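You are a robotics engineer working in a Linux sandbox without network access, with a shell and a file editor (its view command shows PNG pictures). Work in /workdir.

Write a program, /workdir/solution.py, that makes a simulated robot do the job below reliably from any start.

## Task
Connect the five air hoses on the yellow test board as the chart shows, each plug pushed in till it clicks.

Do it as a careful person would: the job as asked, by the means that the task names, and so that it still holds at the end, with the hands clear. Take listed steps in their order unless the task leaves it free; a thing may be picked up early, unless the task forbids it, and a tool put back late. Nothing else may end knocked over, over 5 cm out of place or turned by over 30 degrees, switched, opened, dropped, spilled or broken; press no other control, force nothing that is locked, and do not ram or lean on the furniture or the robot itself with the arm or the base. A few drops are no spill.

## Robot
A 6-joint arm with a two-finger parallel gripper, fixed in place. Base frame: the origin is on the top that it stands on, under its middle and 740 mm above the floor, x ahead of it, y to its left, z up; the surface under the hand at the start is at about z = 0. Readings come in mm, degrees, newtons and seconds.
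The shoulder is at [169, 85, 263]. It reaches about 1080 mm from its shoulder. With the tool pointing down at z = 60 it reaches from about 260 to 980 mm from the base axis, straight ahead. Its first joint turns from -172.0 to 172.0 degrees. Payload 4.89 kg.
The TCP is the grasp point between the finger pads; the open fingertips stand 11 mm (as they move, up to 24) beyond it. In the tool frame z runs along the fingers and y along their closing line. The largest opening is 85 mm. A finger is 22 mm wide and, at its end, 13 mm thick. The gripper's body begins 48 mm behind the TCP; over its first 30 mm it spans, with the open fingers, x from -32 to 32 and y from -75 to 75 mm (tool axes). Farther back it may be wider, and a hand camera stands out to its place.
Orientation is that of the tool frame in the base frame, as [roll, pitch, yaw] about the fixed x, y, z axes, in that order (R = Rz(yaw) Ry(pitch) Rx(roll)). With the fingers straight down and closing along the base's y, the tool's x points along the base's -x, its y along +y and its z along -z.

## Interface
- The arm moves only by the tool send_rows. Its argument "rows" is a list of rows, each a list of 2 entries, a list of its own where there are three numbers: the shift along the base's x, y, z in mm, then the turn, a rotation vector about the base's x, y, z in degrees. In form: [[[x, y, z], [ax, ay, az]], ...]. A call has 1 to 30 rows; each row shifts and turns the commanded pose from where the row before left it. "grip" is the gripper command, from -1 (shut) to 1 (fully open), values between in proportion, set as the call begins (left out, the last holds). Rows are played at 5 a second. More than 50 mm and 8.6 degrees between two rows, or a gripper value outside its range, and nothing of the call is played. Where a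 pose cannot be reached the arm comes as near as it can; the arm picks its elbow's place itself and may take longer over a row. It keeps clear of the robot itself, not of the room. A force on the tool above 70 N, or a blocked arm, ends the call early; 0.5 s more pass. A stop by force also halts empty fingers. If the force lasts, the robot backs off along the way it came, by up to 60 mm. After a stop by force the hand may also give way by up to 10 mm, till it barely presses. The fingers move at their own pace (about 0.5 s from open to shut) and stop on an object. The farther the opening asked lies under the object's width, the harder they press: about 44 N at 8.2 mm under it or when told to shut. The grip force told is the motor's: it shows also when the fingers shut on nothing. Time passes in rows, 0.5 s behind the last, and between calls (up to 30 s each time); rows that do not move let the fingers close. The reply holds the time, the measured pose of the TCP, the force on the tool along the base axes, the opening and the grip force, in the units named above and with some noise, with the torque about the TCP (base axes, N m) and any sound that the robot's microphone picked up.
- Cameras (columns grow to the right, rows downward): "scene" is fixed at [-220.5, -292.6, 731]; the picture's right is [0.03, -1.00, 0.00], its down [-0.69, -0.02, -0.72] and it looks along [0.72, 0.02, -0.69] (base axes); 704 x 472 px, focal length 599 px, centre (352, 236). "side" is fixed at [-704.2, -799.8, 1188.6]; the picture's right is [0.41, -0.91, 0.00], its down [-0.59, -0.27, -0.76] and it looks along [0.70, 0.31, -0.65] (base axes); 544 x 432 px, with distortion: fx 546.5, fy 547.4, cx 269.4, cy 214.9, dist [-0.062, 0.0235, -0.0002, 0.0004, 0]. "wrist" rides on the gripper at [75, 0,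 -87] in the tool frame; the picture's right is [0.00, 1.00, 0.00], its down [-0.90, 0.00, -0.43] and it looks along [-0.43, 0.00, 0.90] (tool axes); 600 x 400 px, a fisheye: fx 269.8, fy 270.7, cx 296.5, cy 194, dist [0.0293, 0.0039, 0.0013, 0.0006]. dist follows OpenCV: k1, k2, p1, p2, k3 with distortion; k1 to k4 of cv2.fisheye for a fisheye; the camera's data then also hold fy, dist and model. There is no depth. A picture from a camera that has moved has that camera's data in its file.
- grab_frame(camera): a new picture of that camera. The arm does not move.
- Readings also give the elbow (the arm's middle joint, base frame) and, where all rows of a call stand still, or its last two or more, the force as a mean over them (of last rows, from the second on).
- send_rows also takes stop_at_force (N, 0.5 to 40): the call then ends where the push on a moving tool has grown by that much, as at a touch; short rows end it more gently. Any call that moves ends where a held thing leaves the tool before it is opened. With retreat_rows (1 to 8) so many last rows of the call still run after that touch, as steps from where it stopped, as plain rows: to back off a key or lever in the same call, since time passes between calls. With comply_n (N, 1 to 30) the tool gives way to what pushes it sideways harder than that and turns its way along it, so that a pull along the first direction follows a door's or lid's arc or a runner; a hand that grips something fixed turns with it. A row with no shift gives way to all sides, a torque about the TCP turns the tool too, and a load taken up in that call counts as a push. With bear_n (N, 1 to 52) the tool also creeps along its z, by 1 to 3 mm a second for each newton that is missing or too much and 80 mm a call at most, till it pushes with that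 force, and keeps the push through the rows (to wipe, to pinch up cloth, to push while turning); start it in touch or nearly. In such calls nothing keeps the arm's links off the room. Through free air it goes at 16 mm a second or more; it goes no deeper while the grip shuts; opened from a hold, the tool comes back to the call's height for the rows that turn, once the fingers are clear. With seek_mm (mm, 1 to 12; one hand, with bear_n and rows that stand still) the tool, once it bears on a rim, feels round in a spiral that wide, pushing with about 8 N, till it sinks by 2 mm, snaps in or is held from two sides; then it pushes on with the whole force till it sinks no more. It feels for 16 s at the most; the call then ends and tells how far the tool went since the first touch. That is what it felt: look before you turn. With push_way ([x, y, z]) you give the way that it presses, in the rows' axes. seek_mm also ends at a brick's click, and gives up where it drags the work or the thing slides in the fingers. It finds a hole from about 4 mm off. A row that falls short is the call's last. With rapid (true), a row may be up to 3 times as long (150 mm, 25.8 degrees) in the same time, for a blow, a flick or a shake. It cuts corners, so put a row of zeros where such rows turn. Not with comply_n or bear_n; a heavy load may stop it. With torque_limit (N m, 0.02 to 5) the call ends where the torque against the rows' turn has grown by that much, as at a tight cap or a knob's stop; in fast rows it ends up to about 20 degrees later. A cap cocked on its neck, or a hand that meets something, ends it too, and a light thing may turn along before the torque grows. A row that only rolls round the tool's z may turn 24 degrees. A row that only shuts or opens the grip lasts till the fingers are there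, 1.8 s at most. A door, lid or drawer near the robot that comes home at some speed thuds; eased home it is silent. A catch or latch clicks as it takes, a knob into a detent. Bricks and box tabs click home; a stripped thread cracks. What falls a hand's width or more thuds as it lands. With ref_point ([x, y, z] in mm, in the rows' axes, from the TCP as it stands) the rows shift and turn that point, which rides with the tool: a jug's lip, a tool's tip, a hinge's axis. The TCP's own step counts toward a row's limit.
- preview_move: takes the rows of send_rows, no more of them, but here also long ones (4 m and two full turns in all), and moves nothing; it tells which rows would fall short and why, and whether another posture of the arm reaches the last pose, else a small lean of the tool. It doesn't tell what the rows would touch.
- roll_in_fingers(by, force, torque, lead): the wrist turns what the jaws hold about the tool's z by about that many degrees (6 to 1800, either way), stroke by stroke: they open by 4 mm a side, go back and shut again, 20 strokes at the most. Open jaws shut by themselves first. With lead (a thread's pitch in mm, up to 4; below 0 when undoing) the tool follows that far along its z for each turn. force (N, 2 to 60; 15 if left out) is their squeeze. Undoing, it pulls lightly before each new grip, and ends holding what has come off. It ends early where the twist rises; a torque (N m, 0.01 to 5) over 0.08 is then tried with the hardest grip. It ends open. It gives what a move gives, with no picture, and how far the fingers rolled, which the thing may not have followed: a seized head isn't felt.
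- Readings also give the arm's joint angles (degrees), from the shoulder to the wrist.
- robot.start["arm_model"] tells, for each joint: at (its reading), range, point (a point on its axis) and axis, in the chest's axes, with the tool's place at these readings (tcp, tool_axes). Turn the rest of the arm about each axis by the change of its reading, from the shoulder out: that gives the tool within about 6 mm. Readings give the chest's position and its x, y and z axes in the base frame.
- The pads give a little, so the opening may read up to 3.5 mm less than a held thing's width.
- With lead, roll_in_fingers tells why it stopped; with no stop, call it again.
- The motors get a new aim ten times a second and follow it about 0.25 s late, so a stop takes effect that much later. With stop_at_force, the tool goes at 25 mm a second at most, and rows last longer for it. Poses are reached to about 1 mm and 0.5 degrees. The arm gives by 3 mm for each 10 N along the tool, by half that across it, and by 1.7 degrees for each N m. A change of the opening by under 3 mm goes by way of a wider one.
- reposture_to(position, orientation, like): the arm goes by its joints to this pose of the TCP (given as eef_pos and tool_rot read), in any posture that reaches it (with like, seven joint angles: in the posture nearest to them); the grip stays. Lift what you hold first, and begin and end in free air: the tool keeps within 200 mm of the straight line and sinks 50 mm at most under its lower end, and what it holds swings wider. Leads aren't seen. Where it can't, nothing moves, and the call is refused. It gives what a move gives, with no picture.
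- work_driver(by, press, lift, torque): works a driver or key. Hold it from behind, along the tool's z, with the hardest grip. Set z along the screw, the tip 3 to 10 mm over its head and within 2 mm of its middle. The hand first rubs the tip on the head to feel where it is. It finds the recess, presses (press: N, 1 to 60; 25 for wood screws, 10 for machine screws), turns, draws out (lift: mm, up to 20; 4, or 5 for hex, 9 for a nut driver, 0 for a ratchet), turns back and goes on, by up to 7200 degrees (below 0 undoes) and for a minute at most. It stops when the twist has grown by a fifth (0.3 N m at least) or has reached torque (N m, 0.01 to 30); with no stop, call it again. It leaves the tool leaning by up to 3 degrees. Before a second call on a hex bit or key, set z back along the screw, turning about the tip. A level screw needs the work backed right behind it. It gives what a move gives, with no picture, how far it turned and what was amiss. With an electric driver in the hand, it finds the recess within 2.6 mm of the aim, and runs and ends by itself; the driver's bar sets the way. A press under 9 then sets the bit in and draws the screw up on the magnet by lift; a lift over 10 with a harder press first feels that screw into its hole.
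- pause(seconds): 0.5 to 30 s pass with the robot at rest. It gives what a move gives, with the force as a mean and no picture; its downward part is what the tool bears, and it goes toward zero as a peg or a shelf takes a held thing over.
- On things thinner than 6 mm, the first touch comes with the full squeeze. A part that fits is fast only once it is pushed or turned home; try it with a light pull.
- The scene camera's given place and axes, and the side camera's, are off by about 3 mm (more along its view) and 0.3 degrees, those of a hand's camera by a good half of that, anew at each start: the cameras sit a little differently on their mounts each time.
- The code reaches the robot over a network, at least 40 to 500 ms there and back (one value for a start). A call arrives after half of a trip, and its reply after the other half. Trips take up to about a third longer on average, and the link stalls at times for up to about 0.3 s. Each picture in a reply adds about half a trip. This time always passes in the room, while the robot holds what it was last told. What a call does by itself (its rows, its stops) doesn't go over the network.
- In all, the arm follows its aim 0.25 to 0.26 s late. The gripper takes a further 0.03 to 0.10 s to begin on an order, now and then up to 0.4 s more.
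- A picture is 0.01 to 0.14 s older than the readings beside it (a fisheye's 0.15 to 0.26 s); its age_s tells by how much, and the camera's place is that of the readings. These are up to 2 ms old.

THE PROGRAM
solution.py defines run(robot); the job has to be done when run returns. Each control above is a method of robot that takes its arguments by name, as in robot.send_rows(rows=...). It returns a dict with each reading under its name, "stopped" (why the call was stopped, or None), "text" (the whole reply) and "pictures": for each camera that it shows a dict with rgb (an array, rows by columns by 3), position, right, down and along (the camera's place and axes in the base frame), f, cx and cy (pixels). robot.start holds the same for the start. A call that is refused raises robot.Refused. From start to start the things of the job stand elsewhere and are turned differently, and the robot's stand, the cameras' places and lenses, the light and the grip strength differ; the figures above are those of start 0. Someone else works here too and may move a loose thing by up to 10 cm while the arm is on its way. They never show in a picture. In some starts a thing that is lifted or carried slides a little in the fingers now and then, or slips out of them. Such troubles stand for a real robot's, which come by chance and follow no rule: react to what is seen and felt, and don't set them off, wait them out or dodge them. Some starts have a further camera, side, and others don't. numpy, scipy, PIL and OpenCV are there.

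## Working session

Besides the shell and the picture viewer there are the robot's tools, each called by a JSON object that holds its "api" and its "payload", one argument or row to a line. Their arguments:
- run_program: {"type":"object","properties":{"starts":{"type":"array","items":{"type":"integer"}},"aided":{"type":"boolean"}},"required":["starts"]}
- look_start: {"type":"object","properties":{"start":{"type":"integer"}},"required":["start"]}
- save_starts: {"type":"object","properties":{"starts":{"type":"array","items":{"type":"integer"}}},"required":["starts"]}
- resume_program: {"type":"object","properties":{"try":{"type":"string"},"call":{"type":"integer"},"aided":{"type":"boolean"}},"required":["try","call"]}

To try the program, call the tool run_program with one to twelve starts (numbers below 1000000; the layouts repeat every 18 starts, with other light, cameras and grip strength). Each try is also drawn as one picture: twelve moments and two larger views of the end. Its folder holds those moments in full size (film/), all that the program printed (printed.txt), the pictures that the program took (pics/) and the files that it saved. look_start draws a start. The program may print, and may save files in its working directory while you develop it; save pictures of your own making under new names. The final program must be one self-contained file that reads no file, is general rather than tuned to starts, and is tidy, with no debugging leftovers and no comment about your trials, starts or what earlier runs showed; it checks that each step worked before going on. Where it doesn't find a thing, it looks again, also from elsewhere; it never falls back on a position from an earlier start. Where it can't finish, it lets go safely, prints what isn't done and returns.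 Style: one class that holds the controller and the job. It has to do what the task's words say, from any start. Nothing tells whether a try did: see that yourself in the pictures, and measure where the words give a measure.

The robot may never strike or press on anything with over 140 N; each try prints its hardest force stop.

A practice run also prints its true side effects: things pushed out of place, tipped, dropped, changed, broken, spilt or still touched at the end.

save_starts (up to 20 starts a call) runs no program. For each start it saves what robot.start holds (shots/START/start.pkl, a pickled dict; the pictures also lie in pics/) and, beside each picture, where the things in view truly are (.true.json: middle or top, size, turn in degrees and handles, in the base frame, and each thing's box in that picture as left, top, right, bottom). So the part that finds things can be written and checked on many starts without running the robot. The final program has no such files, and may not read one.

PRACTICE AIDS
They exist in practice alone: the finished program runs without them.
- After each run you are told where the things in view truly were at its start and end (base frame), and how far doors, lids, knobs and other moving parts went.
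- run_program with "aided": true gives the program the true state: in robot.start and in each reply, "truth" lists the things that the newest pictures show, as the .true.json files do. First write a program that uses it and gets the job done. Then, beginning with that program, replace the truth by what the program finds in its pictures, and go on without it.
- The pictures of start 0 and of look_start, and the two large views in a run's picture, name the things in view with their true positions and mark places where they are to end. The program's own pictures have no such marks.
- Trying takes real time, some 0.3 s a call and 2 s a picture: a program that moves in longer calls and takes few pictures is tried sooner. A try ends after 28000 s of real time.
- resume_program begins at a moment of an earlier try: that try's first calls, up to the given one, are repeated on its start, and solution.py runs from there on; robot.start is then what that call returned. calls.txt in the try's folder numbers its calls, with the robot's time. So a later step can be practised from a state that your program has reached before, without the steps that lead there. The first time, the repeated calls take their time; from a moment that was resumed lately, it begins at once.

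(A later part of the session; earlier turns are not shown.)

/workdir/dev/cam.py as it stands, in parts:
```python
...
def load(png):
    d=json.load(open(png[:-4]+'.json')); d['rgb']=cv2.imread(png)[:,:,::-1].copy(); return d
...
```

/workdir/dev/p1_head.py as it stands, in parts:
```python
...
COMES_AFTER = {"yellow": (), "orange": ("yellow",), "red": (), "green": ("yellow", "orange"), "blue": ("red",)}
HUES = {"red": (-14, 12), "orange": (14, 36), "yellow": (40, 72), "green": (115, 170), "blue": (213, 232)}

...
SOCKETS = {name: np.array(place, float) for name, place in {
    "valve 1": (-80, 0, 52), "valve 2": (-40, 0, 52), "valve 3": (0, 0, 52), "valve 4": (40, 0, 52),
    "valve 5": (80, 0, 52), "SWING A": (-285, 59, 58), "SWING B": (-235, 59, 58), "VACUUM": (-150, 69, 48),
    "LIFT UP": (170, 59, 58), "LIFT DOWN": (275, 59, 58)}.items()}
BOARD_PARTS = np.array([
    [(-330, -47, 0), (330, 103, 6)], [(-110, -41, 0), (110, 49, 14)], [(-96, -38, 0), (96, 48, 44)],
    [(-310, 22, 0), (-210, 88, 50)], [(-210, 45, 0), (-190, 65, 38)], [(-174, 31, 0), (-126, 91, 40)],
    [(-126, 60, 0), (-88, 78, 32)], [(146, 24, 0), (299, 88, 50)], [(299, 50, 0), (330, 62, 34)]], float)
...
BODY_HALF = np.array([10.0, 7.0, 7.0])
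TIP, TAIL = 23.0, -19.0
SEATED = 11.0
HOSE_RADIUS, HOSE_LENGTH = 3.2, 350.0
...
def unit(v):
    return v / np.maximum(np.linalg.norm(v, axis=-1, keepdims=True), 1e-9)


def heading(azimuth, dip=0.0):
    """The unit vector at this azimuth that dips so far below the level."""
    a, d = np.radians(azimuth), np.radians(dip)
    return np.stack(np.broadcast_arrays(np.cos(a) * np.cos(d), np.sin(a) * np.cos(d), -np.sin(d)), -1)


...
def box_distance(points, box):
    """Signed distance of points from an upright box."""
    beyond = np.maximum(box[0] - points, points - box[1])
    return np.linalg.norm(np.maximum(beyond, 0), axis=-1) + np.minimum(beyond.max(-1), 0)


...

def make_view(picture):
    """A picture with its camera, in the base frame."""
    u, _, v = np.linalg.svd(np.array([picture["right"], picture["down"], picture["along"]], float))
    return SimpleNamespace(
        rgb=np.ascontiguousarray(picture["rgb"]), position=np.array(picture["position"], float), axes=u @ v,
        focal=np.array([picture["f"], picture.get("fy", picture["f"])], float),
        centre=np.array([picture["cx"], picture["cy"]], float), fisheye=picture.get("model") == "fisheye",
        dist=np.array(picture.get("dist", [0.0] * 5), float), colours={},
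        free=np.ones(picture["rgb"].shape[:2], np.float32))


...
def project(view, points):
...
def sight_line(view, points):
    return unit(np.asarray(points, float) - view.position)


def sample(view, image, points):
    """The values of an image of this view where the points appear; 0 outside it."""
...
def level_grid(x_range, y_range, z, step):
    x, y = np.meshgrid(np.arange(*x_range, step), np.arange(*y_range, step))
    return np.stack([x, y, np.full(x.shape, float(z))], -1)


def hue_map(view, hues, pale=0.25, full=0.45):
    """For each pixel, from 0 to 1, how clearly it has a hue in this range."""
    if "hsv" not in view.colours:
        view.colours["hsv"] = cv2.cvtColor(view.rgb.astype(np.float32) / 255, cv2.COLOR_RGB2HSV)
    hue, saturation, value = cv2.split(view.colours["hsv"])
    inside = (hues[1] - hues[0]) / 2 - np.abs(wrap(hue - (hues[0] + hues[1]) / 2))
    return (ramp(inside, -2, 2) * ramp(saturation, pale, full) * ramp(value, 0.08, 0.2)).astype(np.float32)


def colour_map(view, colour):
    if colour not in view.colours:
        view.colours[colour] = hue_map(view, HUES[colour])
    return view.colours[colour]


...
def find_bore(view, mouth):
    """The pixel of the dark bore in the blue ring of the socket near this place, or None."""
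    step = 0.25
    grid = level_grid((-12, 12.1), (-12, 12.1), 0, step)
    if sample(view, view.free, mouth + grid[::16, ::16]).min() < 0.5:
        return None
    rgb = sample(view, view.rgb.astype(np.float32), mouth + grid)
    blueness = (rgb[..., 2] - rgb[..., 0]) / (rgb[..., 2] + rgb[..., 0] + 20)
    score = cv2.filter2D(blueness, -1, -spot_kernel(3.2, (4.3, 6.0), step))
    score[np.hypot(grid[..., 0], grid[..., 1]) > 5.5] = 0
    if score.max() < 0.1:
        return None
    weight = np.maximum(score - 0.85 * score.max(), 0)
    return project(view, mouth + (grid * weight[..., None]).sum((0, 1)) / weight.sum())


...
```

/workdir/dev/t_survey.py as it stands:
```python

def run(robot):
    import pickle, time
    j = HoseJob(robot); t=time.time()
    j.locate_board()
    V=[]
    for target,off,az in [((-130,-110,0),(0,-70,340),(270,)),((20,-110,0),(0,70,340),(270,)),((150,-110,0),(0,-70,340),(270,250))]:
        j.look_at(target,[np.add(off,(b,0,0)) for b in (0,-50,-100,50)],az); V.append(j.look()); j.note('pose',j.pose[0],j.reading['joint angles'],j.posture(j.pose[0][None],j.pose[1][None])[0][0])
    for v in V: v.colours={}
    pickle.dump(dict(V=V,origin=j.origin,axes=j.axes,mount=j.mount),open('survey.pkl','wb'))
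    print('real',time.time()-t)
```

View /tmp/a.png

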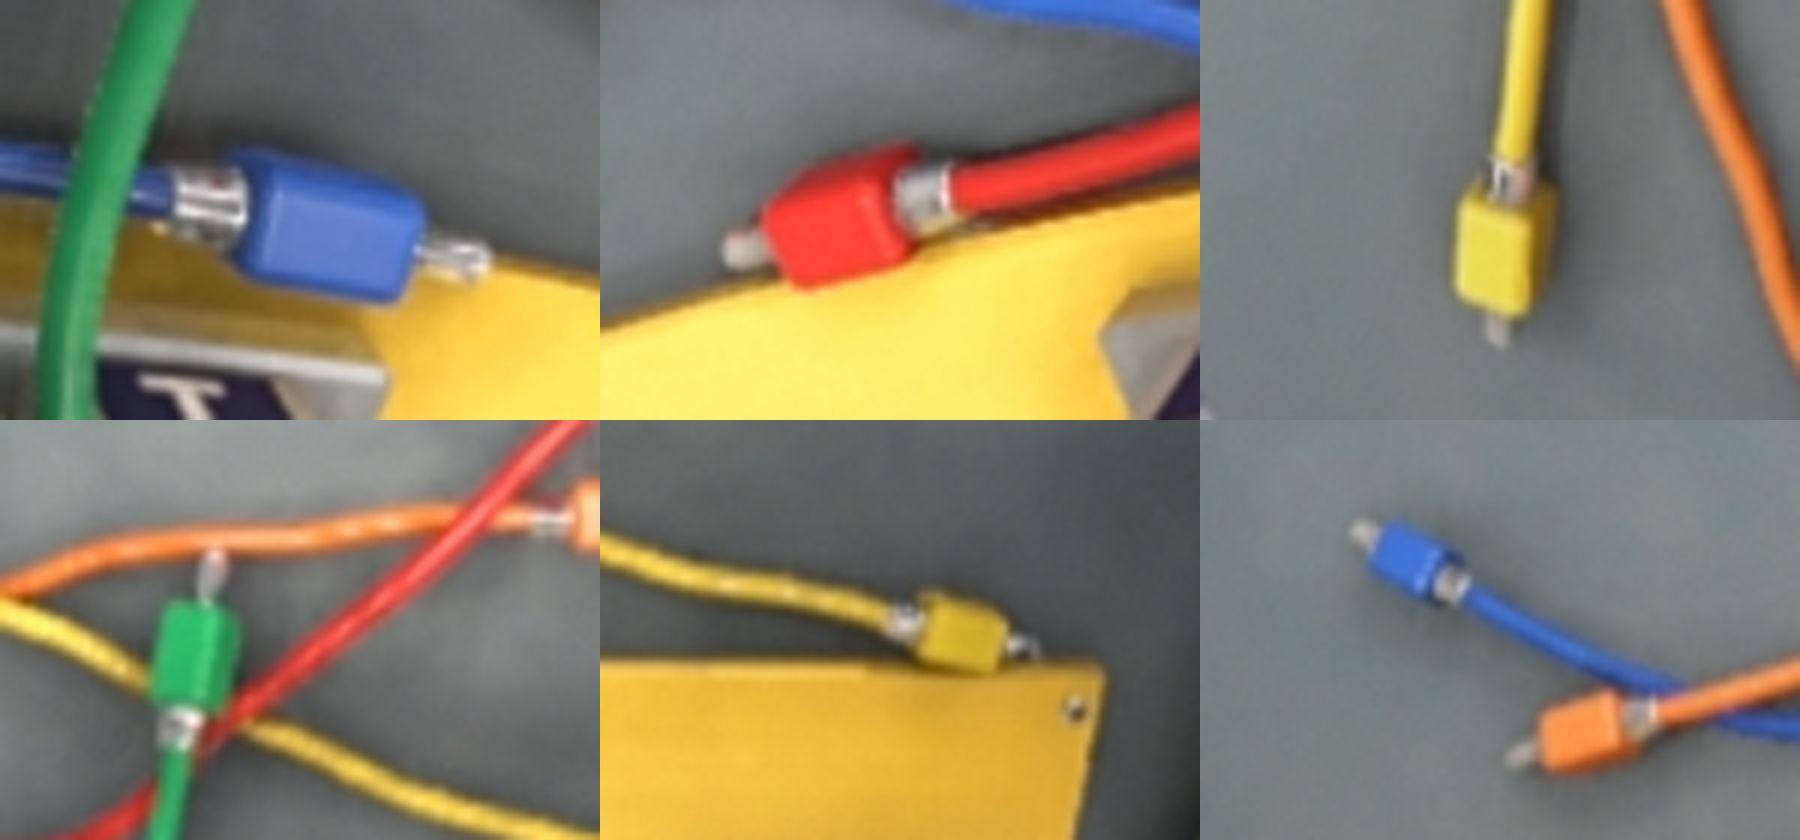

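```bash
cd /workdir/dev; cat > p2_vision.py <<'E'


def pixel_rays(view, pixels):
    """Unit sight lines through pixels of the fisheye."""
    xy = (np.asarray(pixels, float) - view.centre) / view.focal
    radius = np.maximum(np.linalg.norm(xy, axis=-1, keepdims=True), 1e-9)
    angle, k = radius, view.dist
    for _ in range(4):
        s = angle * angle
        angle = radius / (1 + s * (k[0] + s * (k[1] + s * (k[2] + s * k[3]))))
    return np.concatenate([xy / radius * np.sin(angle), np.cos(angle)], -1) @ view.axes


def body_rays(view, colour):
    """Sight lines to the patches of a colour that are as thick and as short as a plug's body."""
    mask = (colour_map(view, colour) * view.free > 0.5).astype(np.uint8)
    rays = []
    for outline in cv2.findContours(mask, cv2.RETR_CCOMP, cv2.CHAIN_APPROX_NONE)[0]:
        left, top, width, height = cv2.boundingRect(outline)
        if min(width, height) < 4:
            continue
        patch = cv2.drawContours(np.zeros((height + 2, width + 2), np.uint8), [outline], -1, 1, -1,
                                 offset=(1 - left, 1 - top))
        depth = cv2.distanceTransform(patch, cv2.DIST_L2, cv2.DIST_MASK_PRECISE)
        core = np.argwhere(depth > 0.75 * depth.max())[:, ::-1] + (left - 1, top - 1)
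        ray = pixel_rays(view, core.mean(0))
        scale = (view.position[2] - 15) / max(-ray[2], 0.05) / view.focal[0]
        if 5.0 < depth.max() * scale < 13 and np.ptp(core, axis=0).max() * scale < 22:
            rays.append(ray)
    return rays


def plug_axes(azimuth, dip, roll):
    """A plug's axes as columns: toward its tip, then across its flats."""
    return Rotation.from_euler("ZYX", [azimuth, dip, roll], degrees=True).as_matrix()


def ray_gap(rays, offset, axes, half):
    """How far sight lines pass outside a box whose middle lies at this offset from the eye."""
    normals = unit(np.cross((rays @ axes)[:, None], np.eye(3)))
    return (np.abs(normals @ (offset @ axes)) - np.abs(normals) @ half).max(1)


def plug_gaps(view, rays, v):
    """For a plug's middle and angles: how far sight lines pass its body, its stub of hose and its metal parts."""
    axes = plug_axes(*v[3:6])

    def rod(start, end, radius):
        offset = v[:3] + axes[:, 0] * (start + end) / 2 - view.position
        return ray_gap(rays, offset, axes, np.array([(end - start) / 2 - radius, 0, 0])) - radius

    return (ray_gap(rays, v[:3] - view.position, axes, BODY_HALF), rod(TAIL - 22, TAIL, HOSE_RADIUS),
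            rod(TAIL, TIP, 4.0))


def plug_pixels(view, colour, v):
    """The pixels round a plug that tell of its outline: their sight lines, their colour and their size."""
    scale = np.linalg.norm(v[:3] - view.position) / view.focal[0]
    reach = np.arange(-int(36 / scale), int(36 / scale) + 1, max(1, int(0.7 / scale)))
    pixels = np.round(project(view, v[:3])).astype(int) + np.stack(np.meshgrid(reach, reach), -1).reshape(-1, 2)
    pixels = pixels[((pixels >= 0) & (pixels < view.free.shape[::-1])).all(1)]
    at = (pixels[:, 1], pixels[:, 0])
    rays = pixel_rays(view, pixels)
    body, stub, metal = plug_gaps(view, rays, v)
    hidden = sum(colour_map(view, other)[at] for other in HUES if other not in (colour, "yellow")) > 0.3
    from_middle = np.linalg.norm(np.cross(rays, v[:3] - view.position), axis=1)
    stub_end = np.linalg.norm(np.cross(sight_line(view, v[:3]), plug_axes(*v[3:6])[:, 0])) * (12 - TAIL)
    useful = (body < 5) | ((np.minimum(stub, metal) < 4) & (from_middle < stub_end))
    useful &= (view.free[at] > 0.5) & ~hidden & ~((metal < 0.5) & (body < 1))
    return rays[useful], colour_map(view, colour)[at][useful], scale


def aim_plug(views, colour, centre):
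    """The azimuth and dip in which a plug points, from where its hose shows."""
    angles = np.array(list(product(range(0, 360, 5), range(-24, 85, 6))), float)
    points = centre + heading(*angles.T)[:, None] * np.array([-23, -27, -31, -35, -15, 17])[:, None]
    weights = np.array([1, 1, 1, 0.5, -0.7, -0.7])
    score = sum(sample(view, cv2.blur(colour_map(view, colour), (3, 3)), points) @ weights for view in views)
    return angles[score.argmax()]


def fit_plug(views, colour, centre, angles=None):
    """Lay a plug's outline over its colour in several views."""
    views = [view for view in views if sample(view, view.free, centre) > 0.5]
    if len(views) < 2:
        return None
    v = np.r_[centre, np.r_[aim_plug(views, colour, centre), 0] if angles is None else angles, 0]
    for _ in range(3):
        patches = [plug_pixels(view, colour, v) for view in views]

        def misfits(change):
            w = v + change
            gaps = [np.minimum(*plug_gaps(view, rays, w)[:2]) - w[6] for view, (rays, _, _) in zip(views, patches)]
            return [(1 - np.tanh(gap / (0.3 + 0.6 * scale))) / 2 - seen
                    for gap, (_, seen, scale) in zip(gaps, patches)]

        def residuals(change):
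            return np.concatenate(misfits(change) + [(v + change)[5:] / (25, 0.5), change[:5] / 30])

        change = least_squares(residuals, np.zeros(7), x_scale=[1, 1, 1, 5, 5, 10, 0.5], max_nfev=8, ftol=1e-3).x
        errors = [np.sqrt(np.mean(error ** 2)) if len(error) > 20 else 1.0 for error in misfits(change)]
        v = v + change
    return SimpleNamespace(colour=colour, centre=v[:3], angles=v[3:6], axis=heading(*v[3:5]), errors=errors, grow=v[6])


def find_plugs(views, colour):
    """The loose plugs of a colour that show in at least two views."""
    sightings = [(view, ray) for view in views for ray in body_rays(view, colour)]
    places = []
    for (first, a), (second, b) in combinations(sightings, 2):
        if first is second or a @ b > 0.99:
            continue
        s, t = np.linalg.lstsq(np.stack([a, -b], 1), second.position - first.position, rcond=None)[0]
        near, far = first.position + s * a, second.position + t * b
        place = (near + far) / 2
        on_socket = any(np.hypot(*(place - mouth)[:2]) < 9 and place[2] > 35 for mouth in SOCKETS.values())
        if np.linalg.norm(near - far) < 4 and 1 < place[2] < 130 and place[1] < 105 and not on_socket:
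            places.append((a @ b, place))
    plugs, tried = [], []
    for _, place in sorted(places, key=lambda entry: entry[0]):
        if all(np.linalg.norm(place - other) > 10 for other in tried):
            tried.append(place)
            plugs.append(fit_plug(views, colour, place))
    return [plug for plug in plugs if plug]
E
cat > o2.py <<'E'
import sys; sys.path.insert(0,'..')
from solution import *
import pickle,time,json,glob
np.set_printoptions(precision=1,suppress=True)
for run in sys.argv[1:]:
    d=pickle.load(open(run+'/survey.pkl','rb')); n=int(run.split('start')[1])%18
    T=json.load(open(f'../shots/{n}/pics/000_side.true.json'))
    T=T if isinstance(T,list) else T.get('things',T)
    for c in HUES:
        t=time.time(); P=find_plugs(d['V'],c); t=time.time()-t
        tr=[(np.array(x['centre'])-d['origin'])@d['axes'] for x in T if x['name']==c+' hose plug']
        for p in P:
            q=min(tr,key=lambda q:np.linalg.norm(q-p.centre)); e=q-p.centre
            print(n,c,p.centre,p.angles,'err',np.round(p.errors,2).tolist(),'grow %.2f'%p.grow,'truth-off (along,side,up)',e@plug_axes(p.angles[0],p.angles[1],0),'%.1fs'%t)
        for q in tr:
            if all(np.linalg.norm(q-p.centre)>8 for p in P): print(n,c,'MISSED',q)
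E
cat p1_head.py p2_vision.py p3_ctrl.py t_survey.py > ../solution.py; python3 o2.py ../runs/009_start*
```

```text
0 red [-146.6 -165.6    8.6] [209.9   0.6   0.8] err [0.11, 0.19, 0.16] grow 0.01 truth-off (along,side,up) [ 2.2 -0.3 -1.4] 0.9s
0 red [211.8 -65.4   9.8] [ 3.2 -1.2  0.7] err [0.19, 0.15, 0.12] grow 0.09 truth-off (along,side,up) [ 2.5 -0.1 -2.7] 0.9s
0 orange [ 248.1 -203.1    9.6] [ 2.5 -0.2  2.5] err [0.18, 0.18, 0.12] grow -0.47 truth-off (along,side,up) [ 2.3 -0.4 -2.4] 0.7s
0 orange [-128.5 -226.6   10.3] [182.5  -2.8   6.5] err [0.13, 0.16, 0.17] grow -0.65 truth-off (along,side,up) [ 2.   1.7 -3.2] 0.7s
0 yellow [  92.  -179.9    8.8] [356.7  -0.7 -10.1] err [0.14, 0.1, 0.11] grow -0.44 truth-off (along,side,up) [ 2.4 -0.3 -1.7] 0.8s
0 yellow [-285.8 -190.5    7.5] [182.9   8.9   7.9] err [0.13, 0.16, 0.17] grow -1.28 truth-off (along,side,up) [ 1.9  0.8 -0. ] 0.8s
0 green [ 142.5 -117.2   10.4] [354.5  -2.8  -1.5] err [0.15, 0.13, 0.12] grow -0.18 truth-off (along,side,up) [ 2.7  0.1 -3.4] 0.6s
0 green [-222.   -33.1   18.7] [157.6  -7.2   2.9] err [0.12, 0.15, 0.16] grow -1.92 truth-off (along,side,up) [ 2.4  0.4 -2.8] 0.6s
0 blue [  4.1 -38.8 113. ] [ 2.   5.7 16.4] err [0.14, 0.07, 0.26] grow -3.77 truth-off (along,side,up) [ 178.4 -164.4  -88.4] 4.3s
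0 blue [ 34.6 -39.7 114.6] [-0.8  0.2 16.3] err [0.17, 0.06, 0.25] grow -3.78 truth-off (along,side,up) [ 146.2 -155.7 -107. ] 4.3s
0 blue [-28.6 -39.3 114. ] [178.5  -0.7 -14.7] err [0.26, 0.07, 0.17] grow -3.81 truth-off (along,side,up) [ 169.4  163.7 -108.8] 4.3s
0 blue [ 21.  -23.9  89.5] [128.3  52.1  30.5] err [0.17, 0.12] grow -2.13 truth-off (along,side,up) [ -78.4  -16.1 -235. ] 4.3s
0 blue [-15.4 -22.1  87.1] [ 51.4  50.  -32.5] err [0.1, 0.14] grow -2.14 truth-off (along,side,up) [-102.8   37.1 -246.8] 4.3s
0 blue [ 53.  -21.3  85.1] [ 2.1  1.7 31. ] err [0.16, 0.2] grow -2.24 truth-off (along,side,up) [ 121.  -180.5  -74.4] 4.3s
0 blue [22.4 27.7  5.7] [134.5  48.4  28.6] err [0.25, 0.14] grow -1.39 truth-off (along,side,up) [-180.2   46.7 -200.8] 4.3s
0 blue [ 175.9 -195.7   11.2] [ 1.7 -7.1 -1.5] err [0.22, 0.27, 0.14] grow 0.11 truth-off (along,side,up) [ 1.9 -1.7 -4.3] 4.3s
0 blue [-201.  -198.4   12.1] [178.7  -7.8   1.9] err [0.12, 0.22, 0.22] grow -0.28 truth-off (along,side,up) [ 2.   0.  -5.3] 4.3s
2 red [149.  -55.5   8.1] [359.   -2.1   3.5] err [0.2, 0.13, 0.15] grow -0.01 truth-off (along,side,up) [ 0.4  0.6 -1. ] 0.8s
2 red [-183.5 -203.8    8. ] [221.1   7.8   6.3] err [0.12, 0.18, 0.18] grow -0.29 truth-off (along,side,up) [ 2.2 -0.5  0.4] 0.8s
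2 orange [-162.1 -154.5    8.5] [183.1  -9.7   5.4] err [0.12, 0.16, 0.16] grow 0.13 truth-off (along,side,up) [ 2.2 -0.9 -1.7] 0.7s
2 orange [211.6 -98.2   9. ] [ 9.   3.5 -1.5] err [0.2, 0.15, 0.11] grow 0.20 truth-off (along,side,up) [ 1.   0.2 -0.8] 0.7s
2 yellow [  70.3 -177.7    8.5] [331.6   1.9   0.3] err [0.15, 0.18, 0.16] grow 0.06 truth-off (along,side,up) [ 1.6 -0.4 -0.3] 0.3s
2 yellow MISSED [-289.5  -56.8    7.1]
2 green [ -73.5 -126.4   15.3] [261.3  18.  -11.4] err [0.18, 0.2, 0.2] grow -0.53 truth-off (along,side,up) [ 0.9 -0.9 -0.9] 0.3s
2 green MISSED [-213.4  187.2   10.1]
2 blue [-95.8 -54.3  15.1] [179.   -7.9  -7.6] err [0.11, 0.12, 0.18] grow -1.11 truth-off (along,side,up) [ 2.6 -1.5 -1.3] 0.7s
2 blue [ 266.8 -143.3    7.9] [332.1  -1.4  -1.6] err [0.18, 0.17, 0.11] grow -0.21 truth-off (along,side,up) [ 0.9 -0.2 -0.8] 0.7s
4 red [ 168.9 -153.     8. ] [286.7  -1.3  -3.6] err [0.18, 0.15, 0.15] grow 0.13 truth-off (along,side,up) [ 1.5 -0.2 -1.5] 0.4s
4 red MISSED [268.1 138.5  11.6]
4 orange [ -72.8 -254.7    6.8] [195.3  -0.4   9.4] err [0.12, 0.2, 0.2] grow -0.08 truth-off (along,side,up) [ 2.1  0.3 -0.2] 1.1s
4 orange [ 295.7 -164.7    6.3] [8.2 0.6 7.2] err [0.21, 0.19, 0.15] grow -0.07 truth-off (along,side,up) [0.6 0.2 0.3] 1.1s
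4 orange [-212.1   43.1   15. ] [129.6  36.6 -26.4] err [0.23, 0.31] grow -0.55 truth-off (along,side,up) [-250.    84.3 -196.4] 1.1s
4 yellow [ 140.9 -102.5   18.1] [353.8 -12.9  -2.6] err [0.23, 0.12, 0.18] grow 0.10 truth-off (along,side,up) [ 1.1  0.2 -0.9] 0.9s
4 yellow [-236.6 -125.6    4.2] [187.2   0.9   6. ] err [0.15, 0.2, 0.21] grow -0.19 truth-off (along,side,up) [0.3 1.  2.4] 0.9s
4 green [ 147.7 -166.     8.3] [348.7  -3.1  -4. ] err [0.2, 0.14, 0.1] grow -0.34 truth-off (along,side,up) [ 1.5 -0.2 -1.8] 0.8s
4 green [-221.4  -80.1    7.4] [162.6  -4.8   2.2] err [0.11, 0.16, 0.21] grow -0.53 truth-off (along,side,up) [ 1.4 -0.  -0.9] 0.8s
4 blue [-222.9 -179.7    7.3] [177.1  -3.1  -9. ] err [0.1, 0.18, 0.22] grow -0.45 truth-off (along,side,up) [ 0.8  0.1 -0.8] 0.4s
4 blue MISSED [ 143.3 -264.5    7.6]
```

```bash
cd /workdir/dev; cat > viz.py <<'E'
import sys; sys.path.insert(0,'/workdir')
from solution import *
def crop(view,p,size=26,out=300,colour=None):
    """zoomed picture, colour map, with model outline"""
    scale=np.linalg.norm(p.centre-view.position)/view.focal[0]
    c=project(view,p.centre); r=size/scale
    g=np.stack(np.meshgrid(np.linspace(-r,r,out),np.linspace(-r,r,out)),-1)+c
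    gf=g.astype(np.float32)
    im=cv2.remap(view.rgb,gf,None,cv2.INTER_CUBIC)[...,::-1].copy()
    m=cv2.remap(colour_map(view,p.colour),gf,None,cv2.INTER_NEAREST)
    mm=cv2.cvtColor((m*200).astype(np.uint8),cv2.COLOR_GRAY2BGR)
    b,s,me=plug_gaps(view,pixel_rays(view,g.reshape(-1,2)),np.r_[p.centre,p.angles])
    for a,col in ((b,(255,0,255)),(s,(255,255,0))):
        cs=cv2.findContours((a.reshape(out,out)<0).astype(np.uint8),cv2.RETR_LIST,cv2.CHAIN_APPROX_NONE)[0]
        cv2.drawContours(im,cs,-1,col,1); cv2.drawContours(mm,cs,-1,col,1)
    return im,mm
def sheet(rows,f='/tmp/a.png'):
    w=max(sum(i.shape[1] for i in r) for r in rows)
    R=[np.hstack(r) for r in rows]
    cv2.imwrite(f,np.vstack([cv2.copyMakeBorder(r,0,0,0,w-r.shape[1],0) for r in R]))
E
python3 - <<'E'
from viz import *
import pickle
d=pickle.load(open('../runs/009_start0/survey.pkl','rb'))
rows=[]
for c,pl in (('blue',(175.9,-195.7,11.2)),('blue',(-201,-198,12)),('green',(142,-117,10)),('orange',(-128,-226,10))):
    p=fit_plug(d['V'],c,np.array(pl,float))
    rows.append([i for v in d['V'] for i in crop(v,p,out=240)])
sheet(rows)
E
```

```text
(no output)
```

View /tmp/a.png

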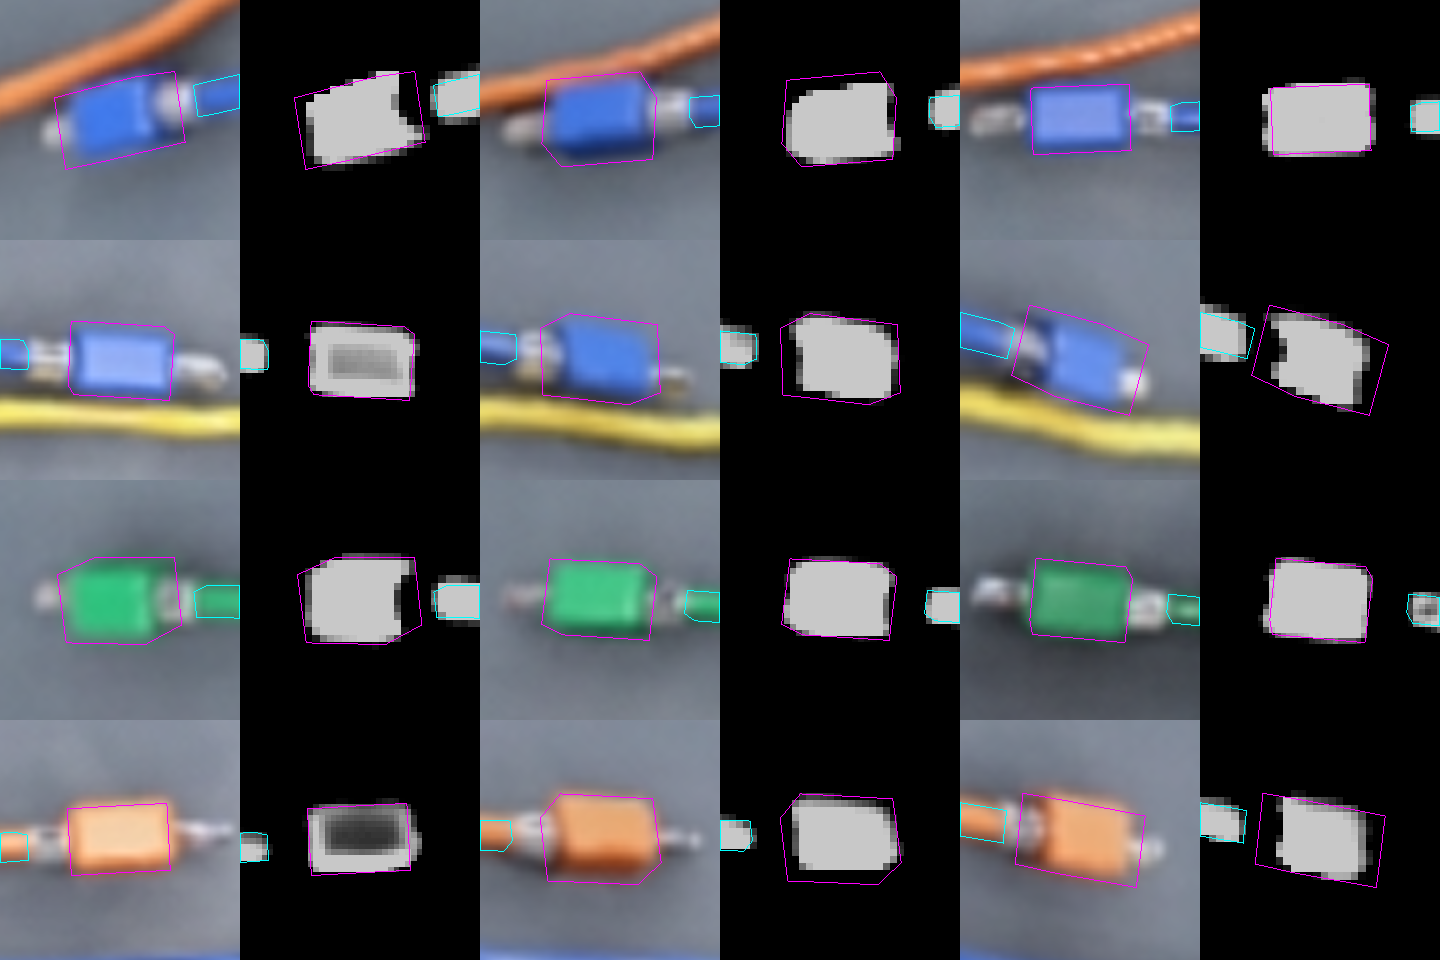

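```bash
cd /workdir/dev; python3 - <<'E'
from viz import *
import pickle,json
np.set_printoptions(precision=2,suppress=True,linewidth=200)
for n in range(18):
    d=pickle.load(open(f'../shots/{n}/start.pkl','rb')); v=make_view(d['pictures']['wrist'])
    T=json.load(open(f'../shots/{n}/pics/000_side.true.json')); T=T if isinstance(T,list) else T['things']
    P=np.array([t['centre'] for t in T if 'plug' in t['name']]); c=np.median(P,0)
    g=level_grid((c[0]-70,c[0]+70),(c[1]-70,c[1]+70),0,4)
    px=sample(v,v.rgb.astype(np.float32),g).reshape(-1,3); px=px[px.sum(1)>60]
    tab=np.median(px/px.mean(1,keepdims=True),0)
    out=[]
    for gain in (np.ones(3),1/tab):
        im=(v.rgb*gain).astype(np.float32)/255; hsv=cv2.cvtColor(im,cv2.COLOR_RGB2HSV); o=[]
        for col in HUES:
            H=[]
            for t in T:
                if t['name']==col+' hose plug':
                    uv=project(v,t['centre'])
                    if 5<uv[0]<595 and 5<uv[1]<215:
                        a=hsv[int(uv[1])-2:int(uv[1])+3,int(uv[0])-2:int(uv[0])+3].reshape(-1,3); a=a[a[:,1]>0.2]
                        if len(a)>8: H.append((np.median((a[:,0]+30)%360-30),np.median(a[:,1])))
            o.append('%s'%(','.join('%.0f/%.0f'%(h,s*100) for h,s in H)))
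        out.append(' | '.join(o))
    print(n,tab,'\n    ',out[0],'\n    ',out[1])
E
```

```text
0 [0.92 0.99 1.09] 
     -0/52 | 23/48 | 55/61 | 151/69 |  
     4/59 | 23/56 | 50/67 | 145/67 | 
1 [0.92 1.   1.07] 
     2/60 | 24/49 | 60/41 | 150/69 | 220/69 
     4/65 | 23/56 | 49/49 | 145/66 | 220/64
2 [0.99 1.01 0.98] 
      |  |  | 144/70 |  
      |  |  | 146/70 | 
3 [0.96 0.99 1.05] 
      |  |  |  |  
      |  |  |  | 
4 [0.99 1.01 0.98] 
      |  | 53/56 | 141/52 | 221/63 
      |  | 51/56 | 142/51 | 222/63
5 [1.01 1.02 0.97] 
     5/72,4/75 |  | 49/60 | 141/62,140/60 |  
     4/71,3/74 |  | 47/58 | 144/62,143/60 | 
6 [nan nan nan] 
      | 28/48 |  | 147/69 |  
      |  |  |  | 
7 [0.97 0.99 1.03] 
     2/75,3/73 |  |  | 140/57 |  
     3/77,4/74 |  |  | 136/56 | 
8 [1. 1. 1.] 
     3/69,3/76 | 26/69 | 60/57 | 142/57,146/70 | 221/58,220/65 
     3/69,3/75 | 26/68 | 60/57 | 142/58,146/70 | 221/58,220/65
9 [0.95 1.01 1.04] 
     3/54 | 25/63 | 55/63 | 148/68 | 220/60 
     4/58 | 23/66 | 50/66 | 145/66 | 221/56
10 [1.03 0.99 0.98] 
     4/63 | 21/56 | 51/54 | 138/55 | 223/53 
     4/61 | 22/53 | 56/52 | 140/57 | 222/55
11 [1.02 1.   0.98] 
      |  |  |  |  
      |  |  |  | 
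12 [0.92 1.   1.08] 
     1/66 | 24/64 | 53/56 | 150/64 | 221/67 
     3/71 | 23/70 | 47/63 | 143/61 | 220/62
13 [nan nan nan] 
      | 27/58 |  |  |  
      |  |  |  | 
14 [0.99 0.99 1.01] 
     2/51,4/56 | 25/54,28/52 | 46/75 | 148/66 | 222/43,224/52 
     3/52,5/57 | 25/55,28/53 | 46/75 | 147/66 | 221/42,223/51
15 [1.01 0.99 0.98] 
     3/80 |  |  |  |  
     3/79 |  |  |  | 
16 [0.98 1.   1.02] 
     5/48 | 29/52 | 60/26 | 140/45 | 223/51 
     6/50 | 28/54 | 54/29 | 138/43 | 224/49
17 [0.94 0.99 1.06] 
     0/54,2/41 | 29/40,21/68 | 60/37,48/67 | 151/66,148/32 | 221/58,220/50 
     3/59,6/48 | 29/47,21/71 | 54/44,45/70 | 146/64,132/29 | 221/53,219/43
numpy/_core/fromnumeric.py:3860: RuntimeWarning: Mean of empty slice.
  return _methods._mean(a, axis=axis, dtype=dtype,
numpy/_core/_methods.py:136: RuntimeWarning: invalid value encountered in divide
  ret = um.true_divide(
```

```bash
cd /workdir/dev; python3 - <<'E'
s=open('p1_head.py').read()
s=s.replace('''HUES = {"red": (-14, 12), "orange": (14, 36), "yellow": (40, 72), "green": (115, 170), "blue": (213, 232)}''',
'''HUES = {"red": (-14, 12), "orange": (13, 36), "yellow": (39, 72), "green": (110, 170), "blue": (214, 230)}''')
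s=s.replace('''def make_view(picture):
    """A picture with its camera, in the base frame."""''','''def make_view(picture, balance=1.0):
    """A picture, with its colours balanced, and its camera in the base frame."""''')
s=s.replace('''        rgb=np.ascontiguousarray(picture["rgb"]), position=np.array(picture["position"], float), axes=u @ v,
''','''        rgb=np.ascontiguousarray(picture["rgb"] * (balance / 255), np.float32),
        position=np.array(picture["position"], float), axes=u @ v,
''')
s=s.replace("cv2.cvtColor(view.rgb.astype(np.float32) / 255, cv2.COLOR_RGB2HSV)","cv2.cvtColor(view.rgb, cv2.COLOR_RGB2HSV)")
s=s.replace('''    rgb = sample(view, view.rgb.astype(np.float32), mouth + grid)
    blueness = (rgb[..., 2] - rgb[..., 0]) / (rgb[..., 2] + rgb[..., 0] + 20)''','''    rgb = sample(view, view.rgb, mouth + grid)
    blueness = (rgb[..., 2] - rgb[..., 0]) / (rgb[..., 2] + rgb[..., 0] + 0.08)''')
s=s.replace("hue_map(view, HUES[colour])","hue_map(view, HUES[colour], 0.17, 0.35)")
s=s.replace("TIP, TAIL = 23.0, -19.0\nSEATED = 11.0","TIP, TAIL = 23.0, -18.0\nSEATED = 11.0")
open('p1_head.py','w').write(s)

s=open('p2_vision.py').read()
s=s.replace('''def body_rays(view, colour):''','''def board_pixels(view):
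    """1 where the view shows the board, whose yellow is that of the yellow hose."""
    if "board" not in view.colours:
        rays = pixel_rays(view, np.indices(view.free.shape)[::-1].transpose(1, 2, 0))
        places = view.position + rays * ((view.position[2] - 5) / np.maximum(-rays[..., 2:], 1e-3))
        view.colours["board"] = (box_distance(places, BOARD_PARTS[0]) < 3).astype(np.float32)
    return view.colours["board"]


def telling_pixels(view, colour):
    """1 where a hose of this colour would stand out if it were there."""
    return view.free * (1 - board_pixels(view)) if colour == "yellow" else view.free


def presence(views, colour, points):
    """For each point, from 0 to 1, how surely a hose of this colour is there: all views must agree."""
    least, seen = np.ones(points.shape[:-1]), np.zeros(points.shape[:-1], bool)
    for view in views:
        telling = sample(view, telling_pixels(view, colour), points) > 0.9
        least = np.where(telling, np.minimum(least, sample(view, colour_map(view, colour), points)), least)
        seen |= telling
    return least * seen


def body_rays(view, colour):''')
s=s.replace("(colour_map(view, colour) * view.free > 0.5)","(colour_map(view, colour) * telling_pixels(view, colour) > 0.5)")
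s=s.replace("ray_gap(rays, v[:3] - view.position, axes, BODY_HALF), rod","ray_gap(rays, v[:3] - view.position, axes, BODY_HALF - 2) - 2, rod")
s=s.replace("useful &= (view.free[at] > 0.5) &","useful &= (telling_pixels(view, colour)[at] > 0.5) &")
s=s.replace('''        on_socket = any(np.hypot(*(place - mouth)[:2]) < 9 and place[2] > 35 for mouth in SOCKETS.values())
        if np.linalg.norm(near - far) < 4 and 1 < place[2] < 130 and place[1] < 105 and not on_socket:''','''        on_socket = any(np.hypot(*(place - mouth)[:2]) < 10 for mouth in SOCKETS.values())
        if np.linalg.norm(near - far) < 4 and 1 < place[2] < 75 and place[1] < 105 and not on_socket:''')
s=s.replace('''    return SimpleNamespace(colour=colour, centre=v[:3], angles=v[3:6], axis=heading(*v[3:5]), errors=errors, grow=v[6])''','''    axis = heading(*v[3:5])
    stub = presence(views, colour, v[:3] + axis * np.arange(TAIL - 16, TAIL - 3, 2.0)[:, None]).mean()
    sound = max(errors) < 0.3 and abs(v[6]) < 1.6 and stub > 0.3
    return SimpleNamespace(colour=colour, centre=v[:3], angles=v[3:6], axis=axis, sound=sound, errors=errors, grow=v[6], stub=stub)''')
open('p2_vision.py','w').write(s)
s=open('o2.py').read()
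s=s.replace("    for c in HUES:","""    g=level_grid((-200,200),(-220,-70),0,4); v=d['V'][1]
    px=sample(v,v.rgb.astype(np.float32),g).reshape(-1,3); tab=np.median(px/px.mean(1,keepdims=True),0)
    for v in d['V']: v.rgb=(v.rgb/tab/255).astype(np.float32)
    for c in HUES:""").replace("'grow %.2f'%p.grow,","'grow %.2f stub %.2f'%(p.grow,p.stub),p.sound,").replace("'truth-off (along,side,up)',","")
open('o2.py','w').write(s)
s=open('viz.py').read()
s=s.replace("im=cv2.remap(view.rgb,gf,None,cv2.INTER_CUBIC)[...,::-1].copy()","im=np.clip(cv2.remap(view.rgb,gf,None,cv2.INTER_CUBIC)[...,::-1]*255,0,255).astype(np.uint8)")
open('viz.py','w').write(s)
E
cat p1_head.py p2_vision.py p3_ctrl.py t_survey.py > ../solution.py; python3 o2.py ../runs/009_start* | cut -c1-150
```

```text
0 red [-146.6 -165.5    8.9] [209.8  -0.3   0.7] err [0.15, 0.19, 0.15] grow 0.93 stub 1.00 True [ 2.2 -0.3 -1.8] 0.9s
0 red [211.7 -65.4   9.8] [ 3.2 -1.8 -1.6] err [0.17, 0.17, 0.15] grow 1.16 stub 1.00 True [ 2.6 -0.1 -2.8] 0.9s
0 orange [-128.6 -227.2   10.4] [182.6  -4.4  -0.6] err [0.17, 0.14, 0.17] grow 0.60 stub 1.00 True [ 1.8  1.1 -3.4] 0.6s
0 orange [ 247.7 -203.1   10. ] [ 3.  -0.7  4.7] err [0.18, 0.15, 0.14] grow 0.74 stub 1.00 True [ 2.6 -0.3 -2.9] 0.6s
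0 yellow [  91.5 -179.9   10.8] [357.1  -1.8 -10.1] err [0.15, 0.16, 0.14] grow 0.72 stub 1.00 True [ 2.7 -0.3 -3.7] 1.2s
0 yellow [-285.3 -190.7   10. ] [181.7   1.8 -13. ] err [0.15, 0.16, 0.19] grow 0.26 stub 1.00 True [ 2.5  0.6 -2.7] 1.2s
0 green [ 142.1 -117.2   10.8] [354.5  -4.   -3. ] err [0.13, 0.13, 0.15] grow 0.31 stub 0.97 True [ 3.   0.2 -3.9] 0.7s
0 green [-221.5  -33.3   18.7] [157.6  -7.1   4.1] err [0.13, 0.14, 0.18] grow -1.74 stub 0.64 False [ 2.9  0.3 -2.9] 0.7s
0 blue [22.9 27.1  6.5] [134.6  48.5  27.2] err [0.25, 0.15] grow -1.28 stub 0.00 False [-178.9   47.  -200.9] 1.0s
0 blue [ 175.6 -195.6    9.5] [ 1.9 -2.7 -0.3] err [0.2, 0.23, 0.16] grow -0.04 stub 0.98 True [ 2.6 -1.8 -2.5] 1.0s
0 blue [-200.3 -198.5   11.8] [178.4  -7.5   1.2] err [0.14, 0.19, 0.21] grow -0.29 stub 1.00 True [ 2.7 -0.  -5. ] 1.0s
2 red [105.2 -75.3  60. ] [43.6 59.7 41.2] err [0.32, 0.25, 0.32] grow -1.52 stub 0.00 False [ 68.9 -15.8  13.2] 1.2s
2 red [149.1 -56.    8.3] [358.3  -3.4   1.9] err [0.15, 0.14, 0.16] grow 0.57 stub 1.00 True [ 0.3  1.1 -1.2] 1.2s
2 red [-183.3 -203.7    8.7] [221.8   4.5   6.9] err [0.13, 0.17, 0.15] grow 0.58 stub 1.00 True [ 2.5 -0.6 -0.3] 1.2s
2 orange [-161.9 -154.5    9. ] [182.8 -12.6   5.9] err [0.15, 0.15, 0.17] grow 0.97 stub 0.00 False [ 2.1 -0.8 -2.4] 0.7s
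2 orange [211.5 -98.2   9.5] [ 9.   2.2 -1.4] err [0.18, 0.16, 0.14] grow 0.92 stub 0.98 True [ 1.   0.1 -1.4] 0.7s
2 yellow [  69.9 -177.7    9.4] [331.9   0.2   0.1] err [0.15, 0.17, 0.17] grow 0.87 stub 1.00 True [ 1.9 -0.3 -1.2] 0.8s
2 yellow [-287.2  -57.4    8.5] [169.2  -6.4   4.2] err [0.18, 0.26, 0.25] grow 0.90 stub 1.00 True [ 2.3 -0.2 -1.6] 0.8s
2 green [ -73.5 -126.4   15.7] [261.8  16.9 -10. ] err [0.24, 0.23, 0.22] grow -0.04 stub 1.00 True [ 0.9 -1.  -1.3] 0.3s
2 green MISSED [-213.4  187.2   10.1]
2 blue [-95.5 -54.8  15.3] [179.5  -8.8  -7. ] err [0.16, 0.15, 0.2] grow -0.76 stub 0.24 False [ 2.8 -2.  -1.6] 0.7s
2 blue [ 266.2 -143.2    8.7] [331.1  -5.2  -5.5] err [0.17, 0.15, 0.13] grow 0.37 stub 1.00 True [ 1.4 -0.  -1.7] 0.7s
4 red [ 160.6 -123.3    6. ] [111.5  16.4 -15.2] err [0.39, 0.35, 0.44] grow -1.18 stub 1.00 False [-31.1   3.4  -8.5] 1.0s
4 red [ 168.8 -152.9    8.5] [286.5  -2.4  -5.3] err [0.19, 0.14, 0.2] grow 1.07 stub 1.00 True [ 1.6 -0.1 -2. ] 1.0s
4 red MISSED [268.1 138.5  11.6]
4 orange [ -72.7 -254.5    7.9] [193.6  -4.2  -1.8] err [0.16, 0.18, 0.19] grow 0.65 stub 1.00 True [ 2.2  0.6 -1.5] 0.9s
4 orange [ 295.3 -164.7    7.3] [ 9.1 -3.5  9.1] err [0.19, 0.16, 0.13] grow 0.91 stub 1.00 True [ 0.9  0.1 -0.8] 0.9s
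4 yellow [ 140.  -102.9   19.3] [353.7 -12.3  -3.9] err [0.18, 0.15, 0.19] grow 0.82 stub 1.00 True [ 1.7  0.6 -2.2] 1.2s
4 yellow [-236.2 -126.     6.6] [187.5  -3.7   4. ] err [0.15, 0.18, 0.19] grow 0.74 stub 1.00 True [ 0.7  0.6 -0.1] 1.2s
4 green [ 147.2 -166.     8.7] [348.8  -5.4  -4.7] err [0.2, 0.13, 0.14] grow 0.22 stub 1.00 True [ 1.8 -0.1 -2.3] 0.7s
4 green [-221.   -80.3    7.8] [162.5  -6.3  -0.2] err [0.14, 0.16, 0.21] grow 0.15 stub 1.00 True [ 1.8 -0.  -1.4] 0.7s
4 blue [22.1 30.7  1.6] [104.9  51.4  -1.5] err [0.22, 0.13] grow -1.27 stub 0.00 False [-202.1  -41.2 -243.6] 0.6s
4 blue [-222.6 -179.6    8. ] [176.8  -5.  -14.2] err [0.14, 0.15, 0.23] grow -0.05 stub 0.99 True [ 1.1  0.1 -1.5] 0.6s
4 blue MISSED [ 143.3 -264.5    7.6]
```

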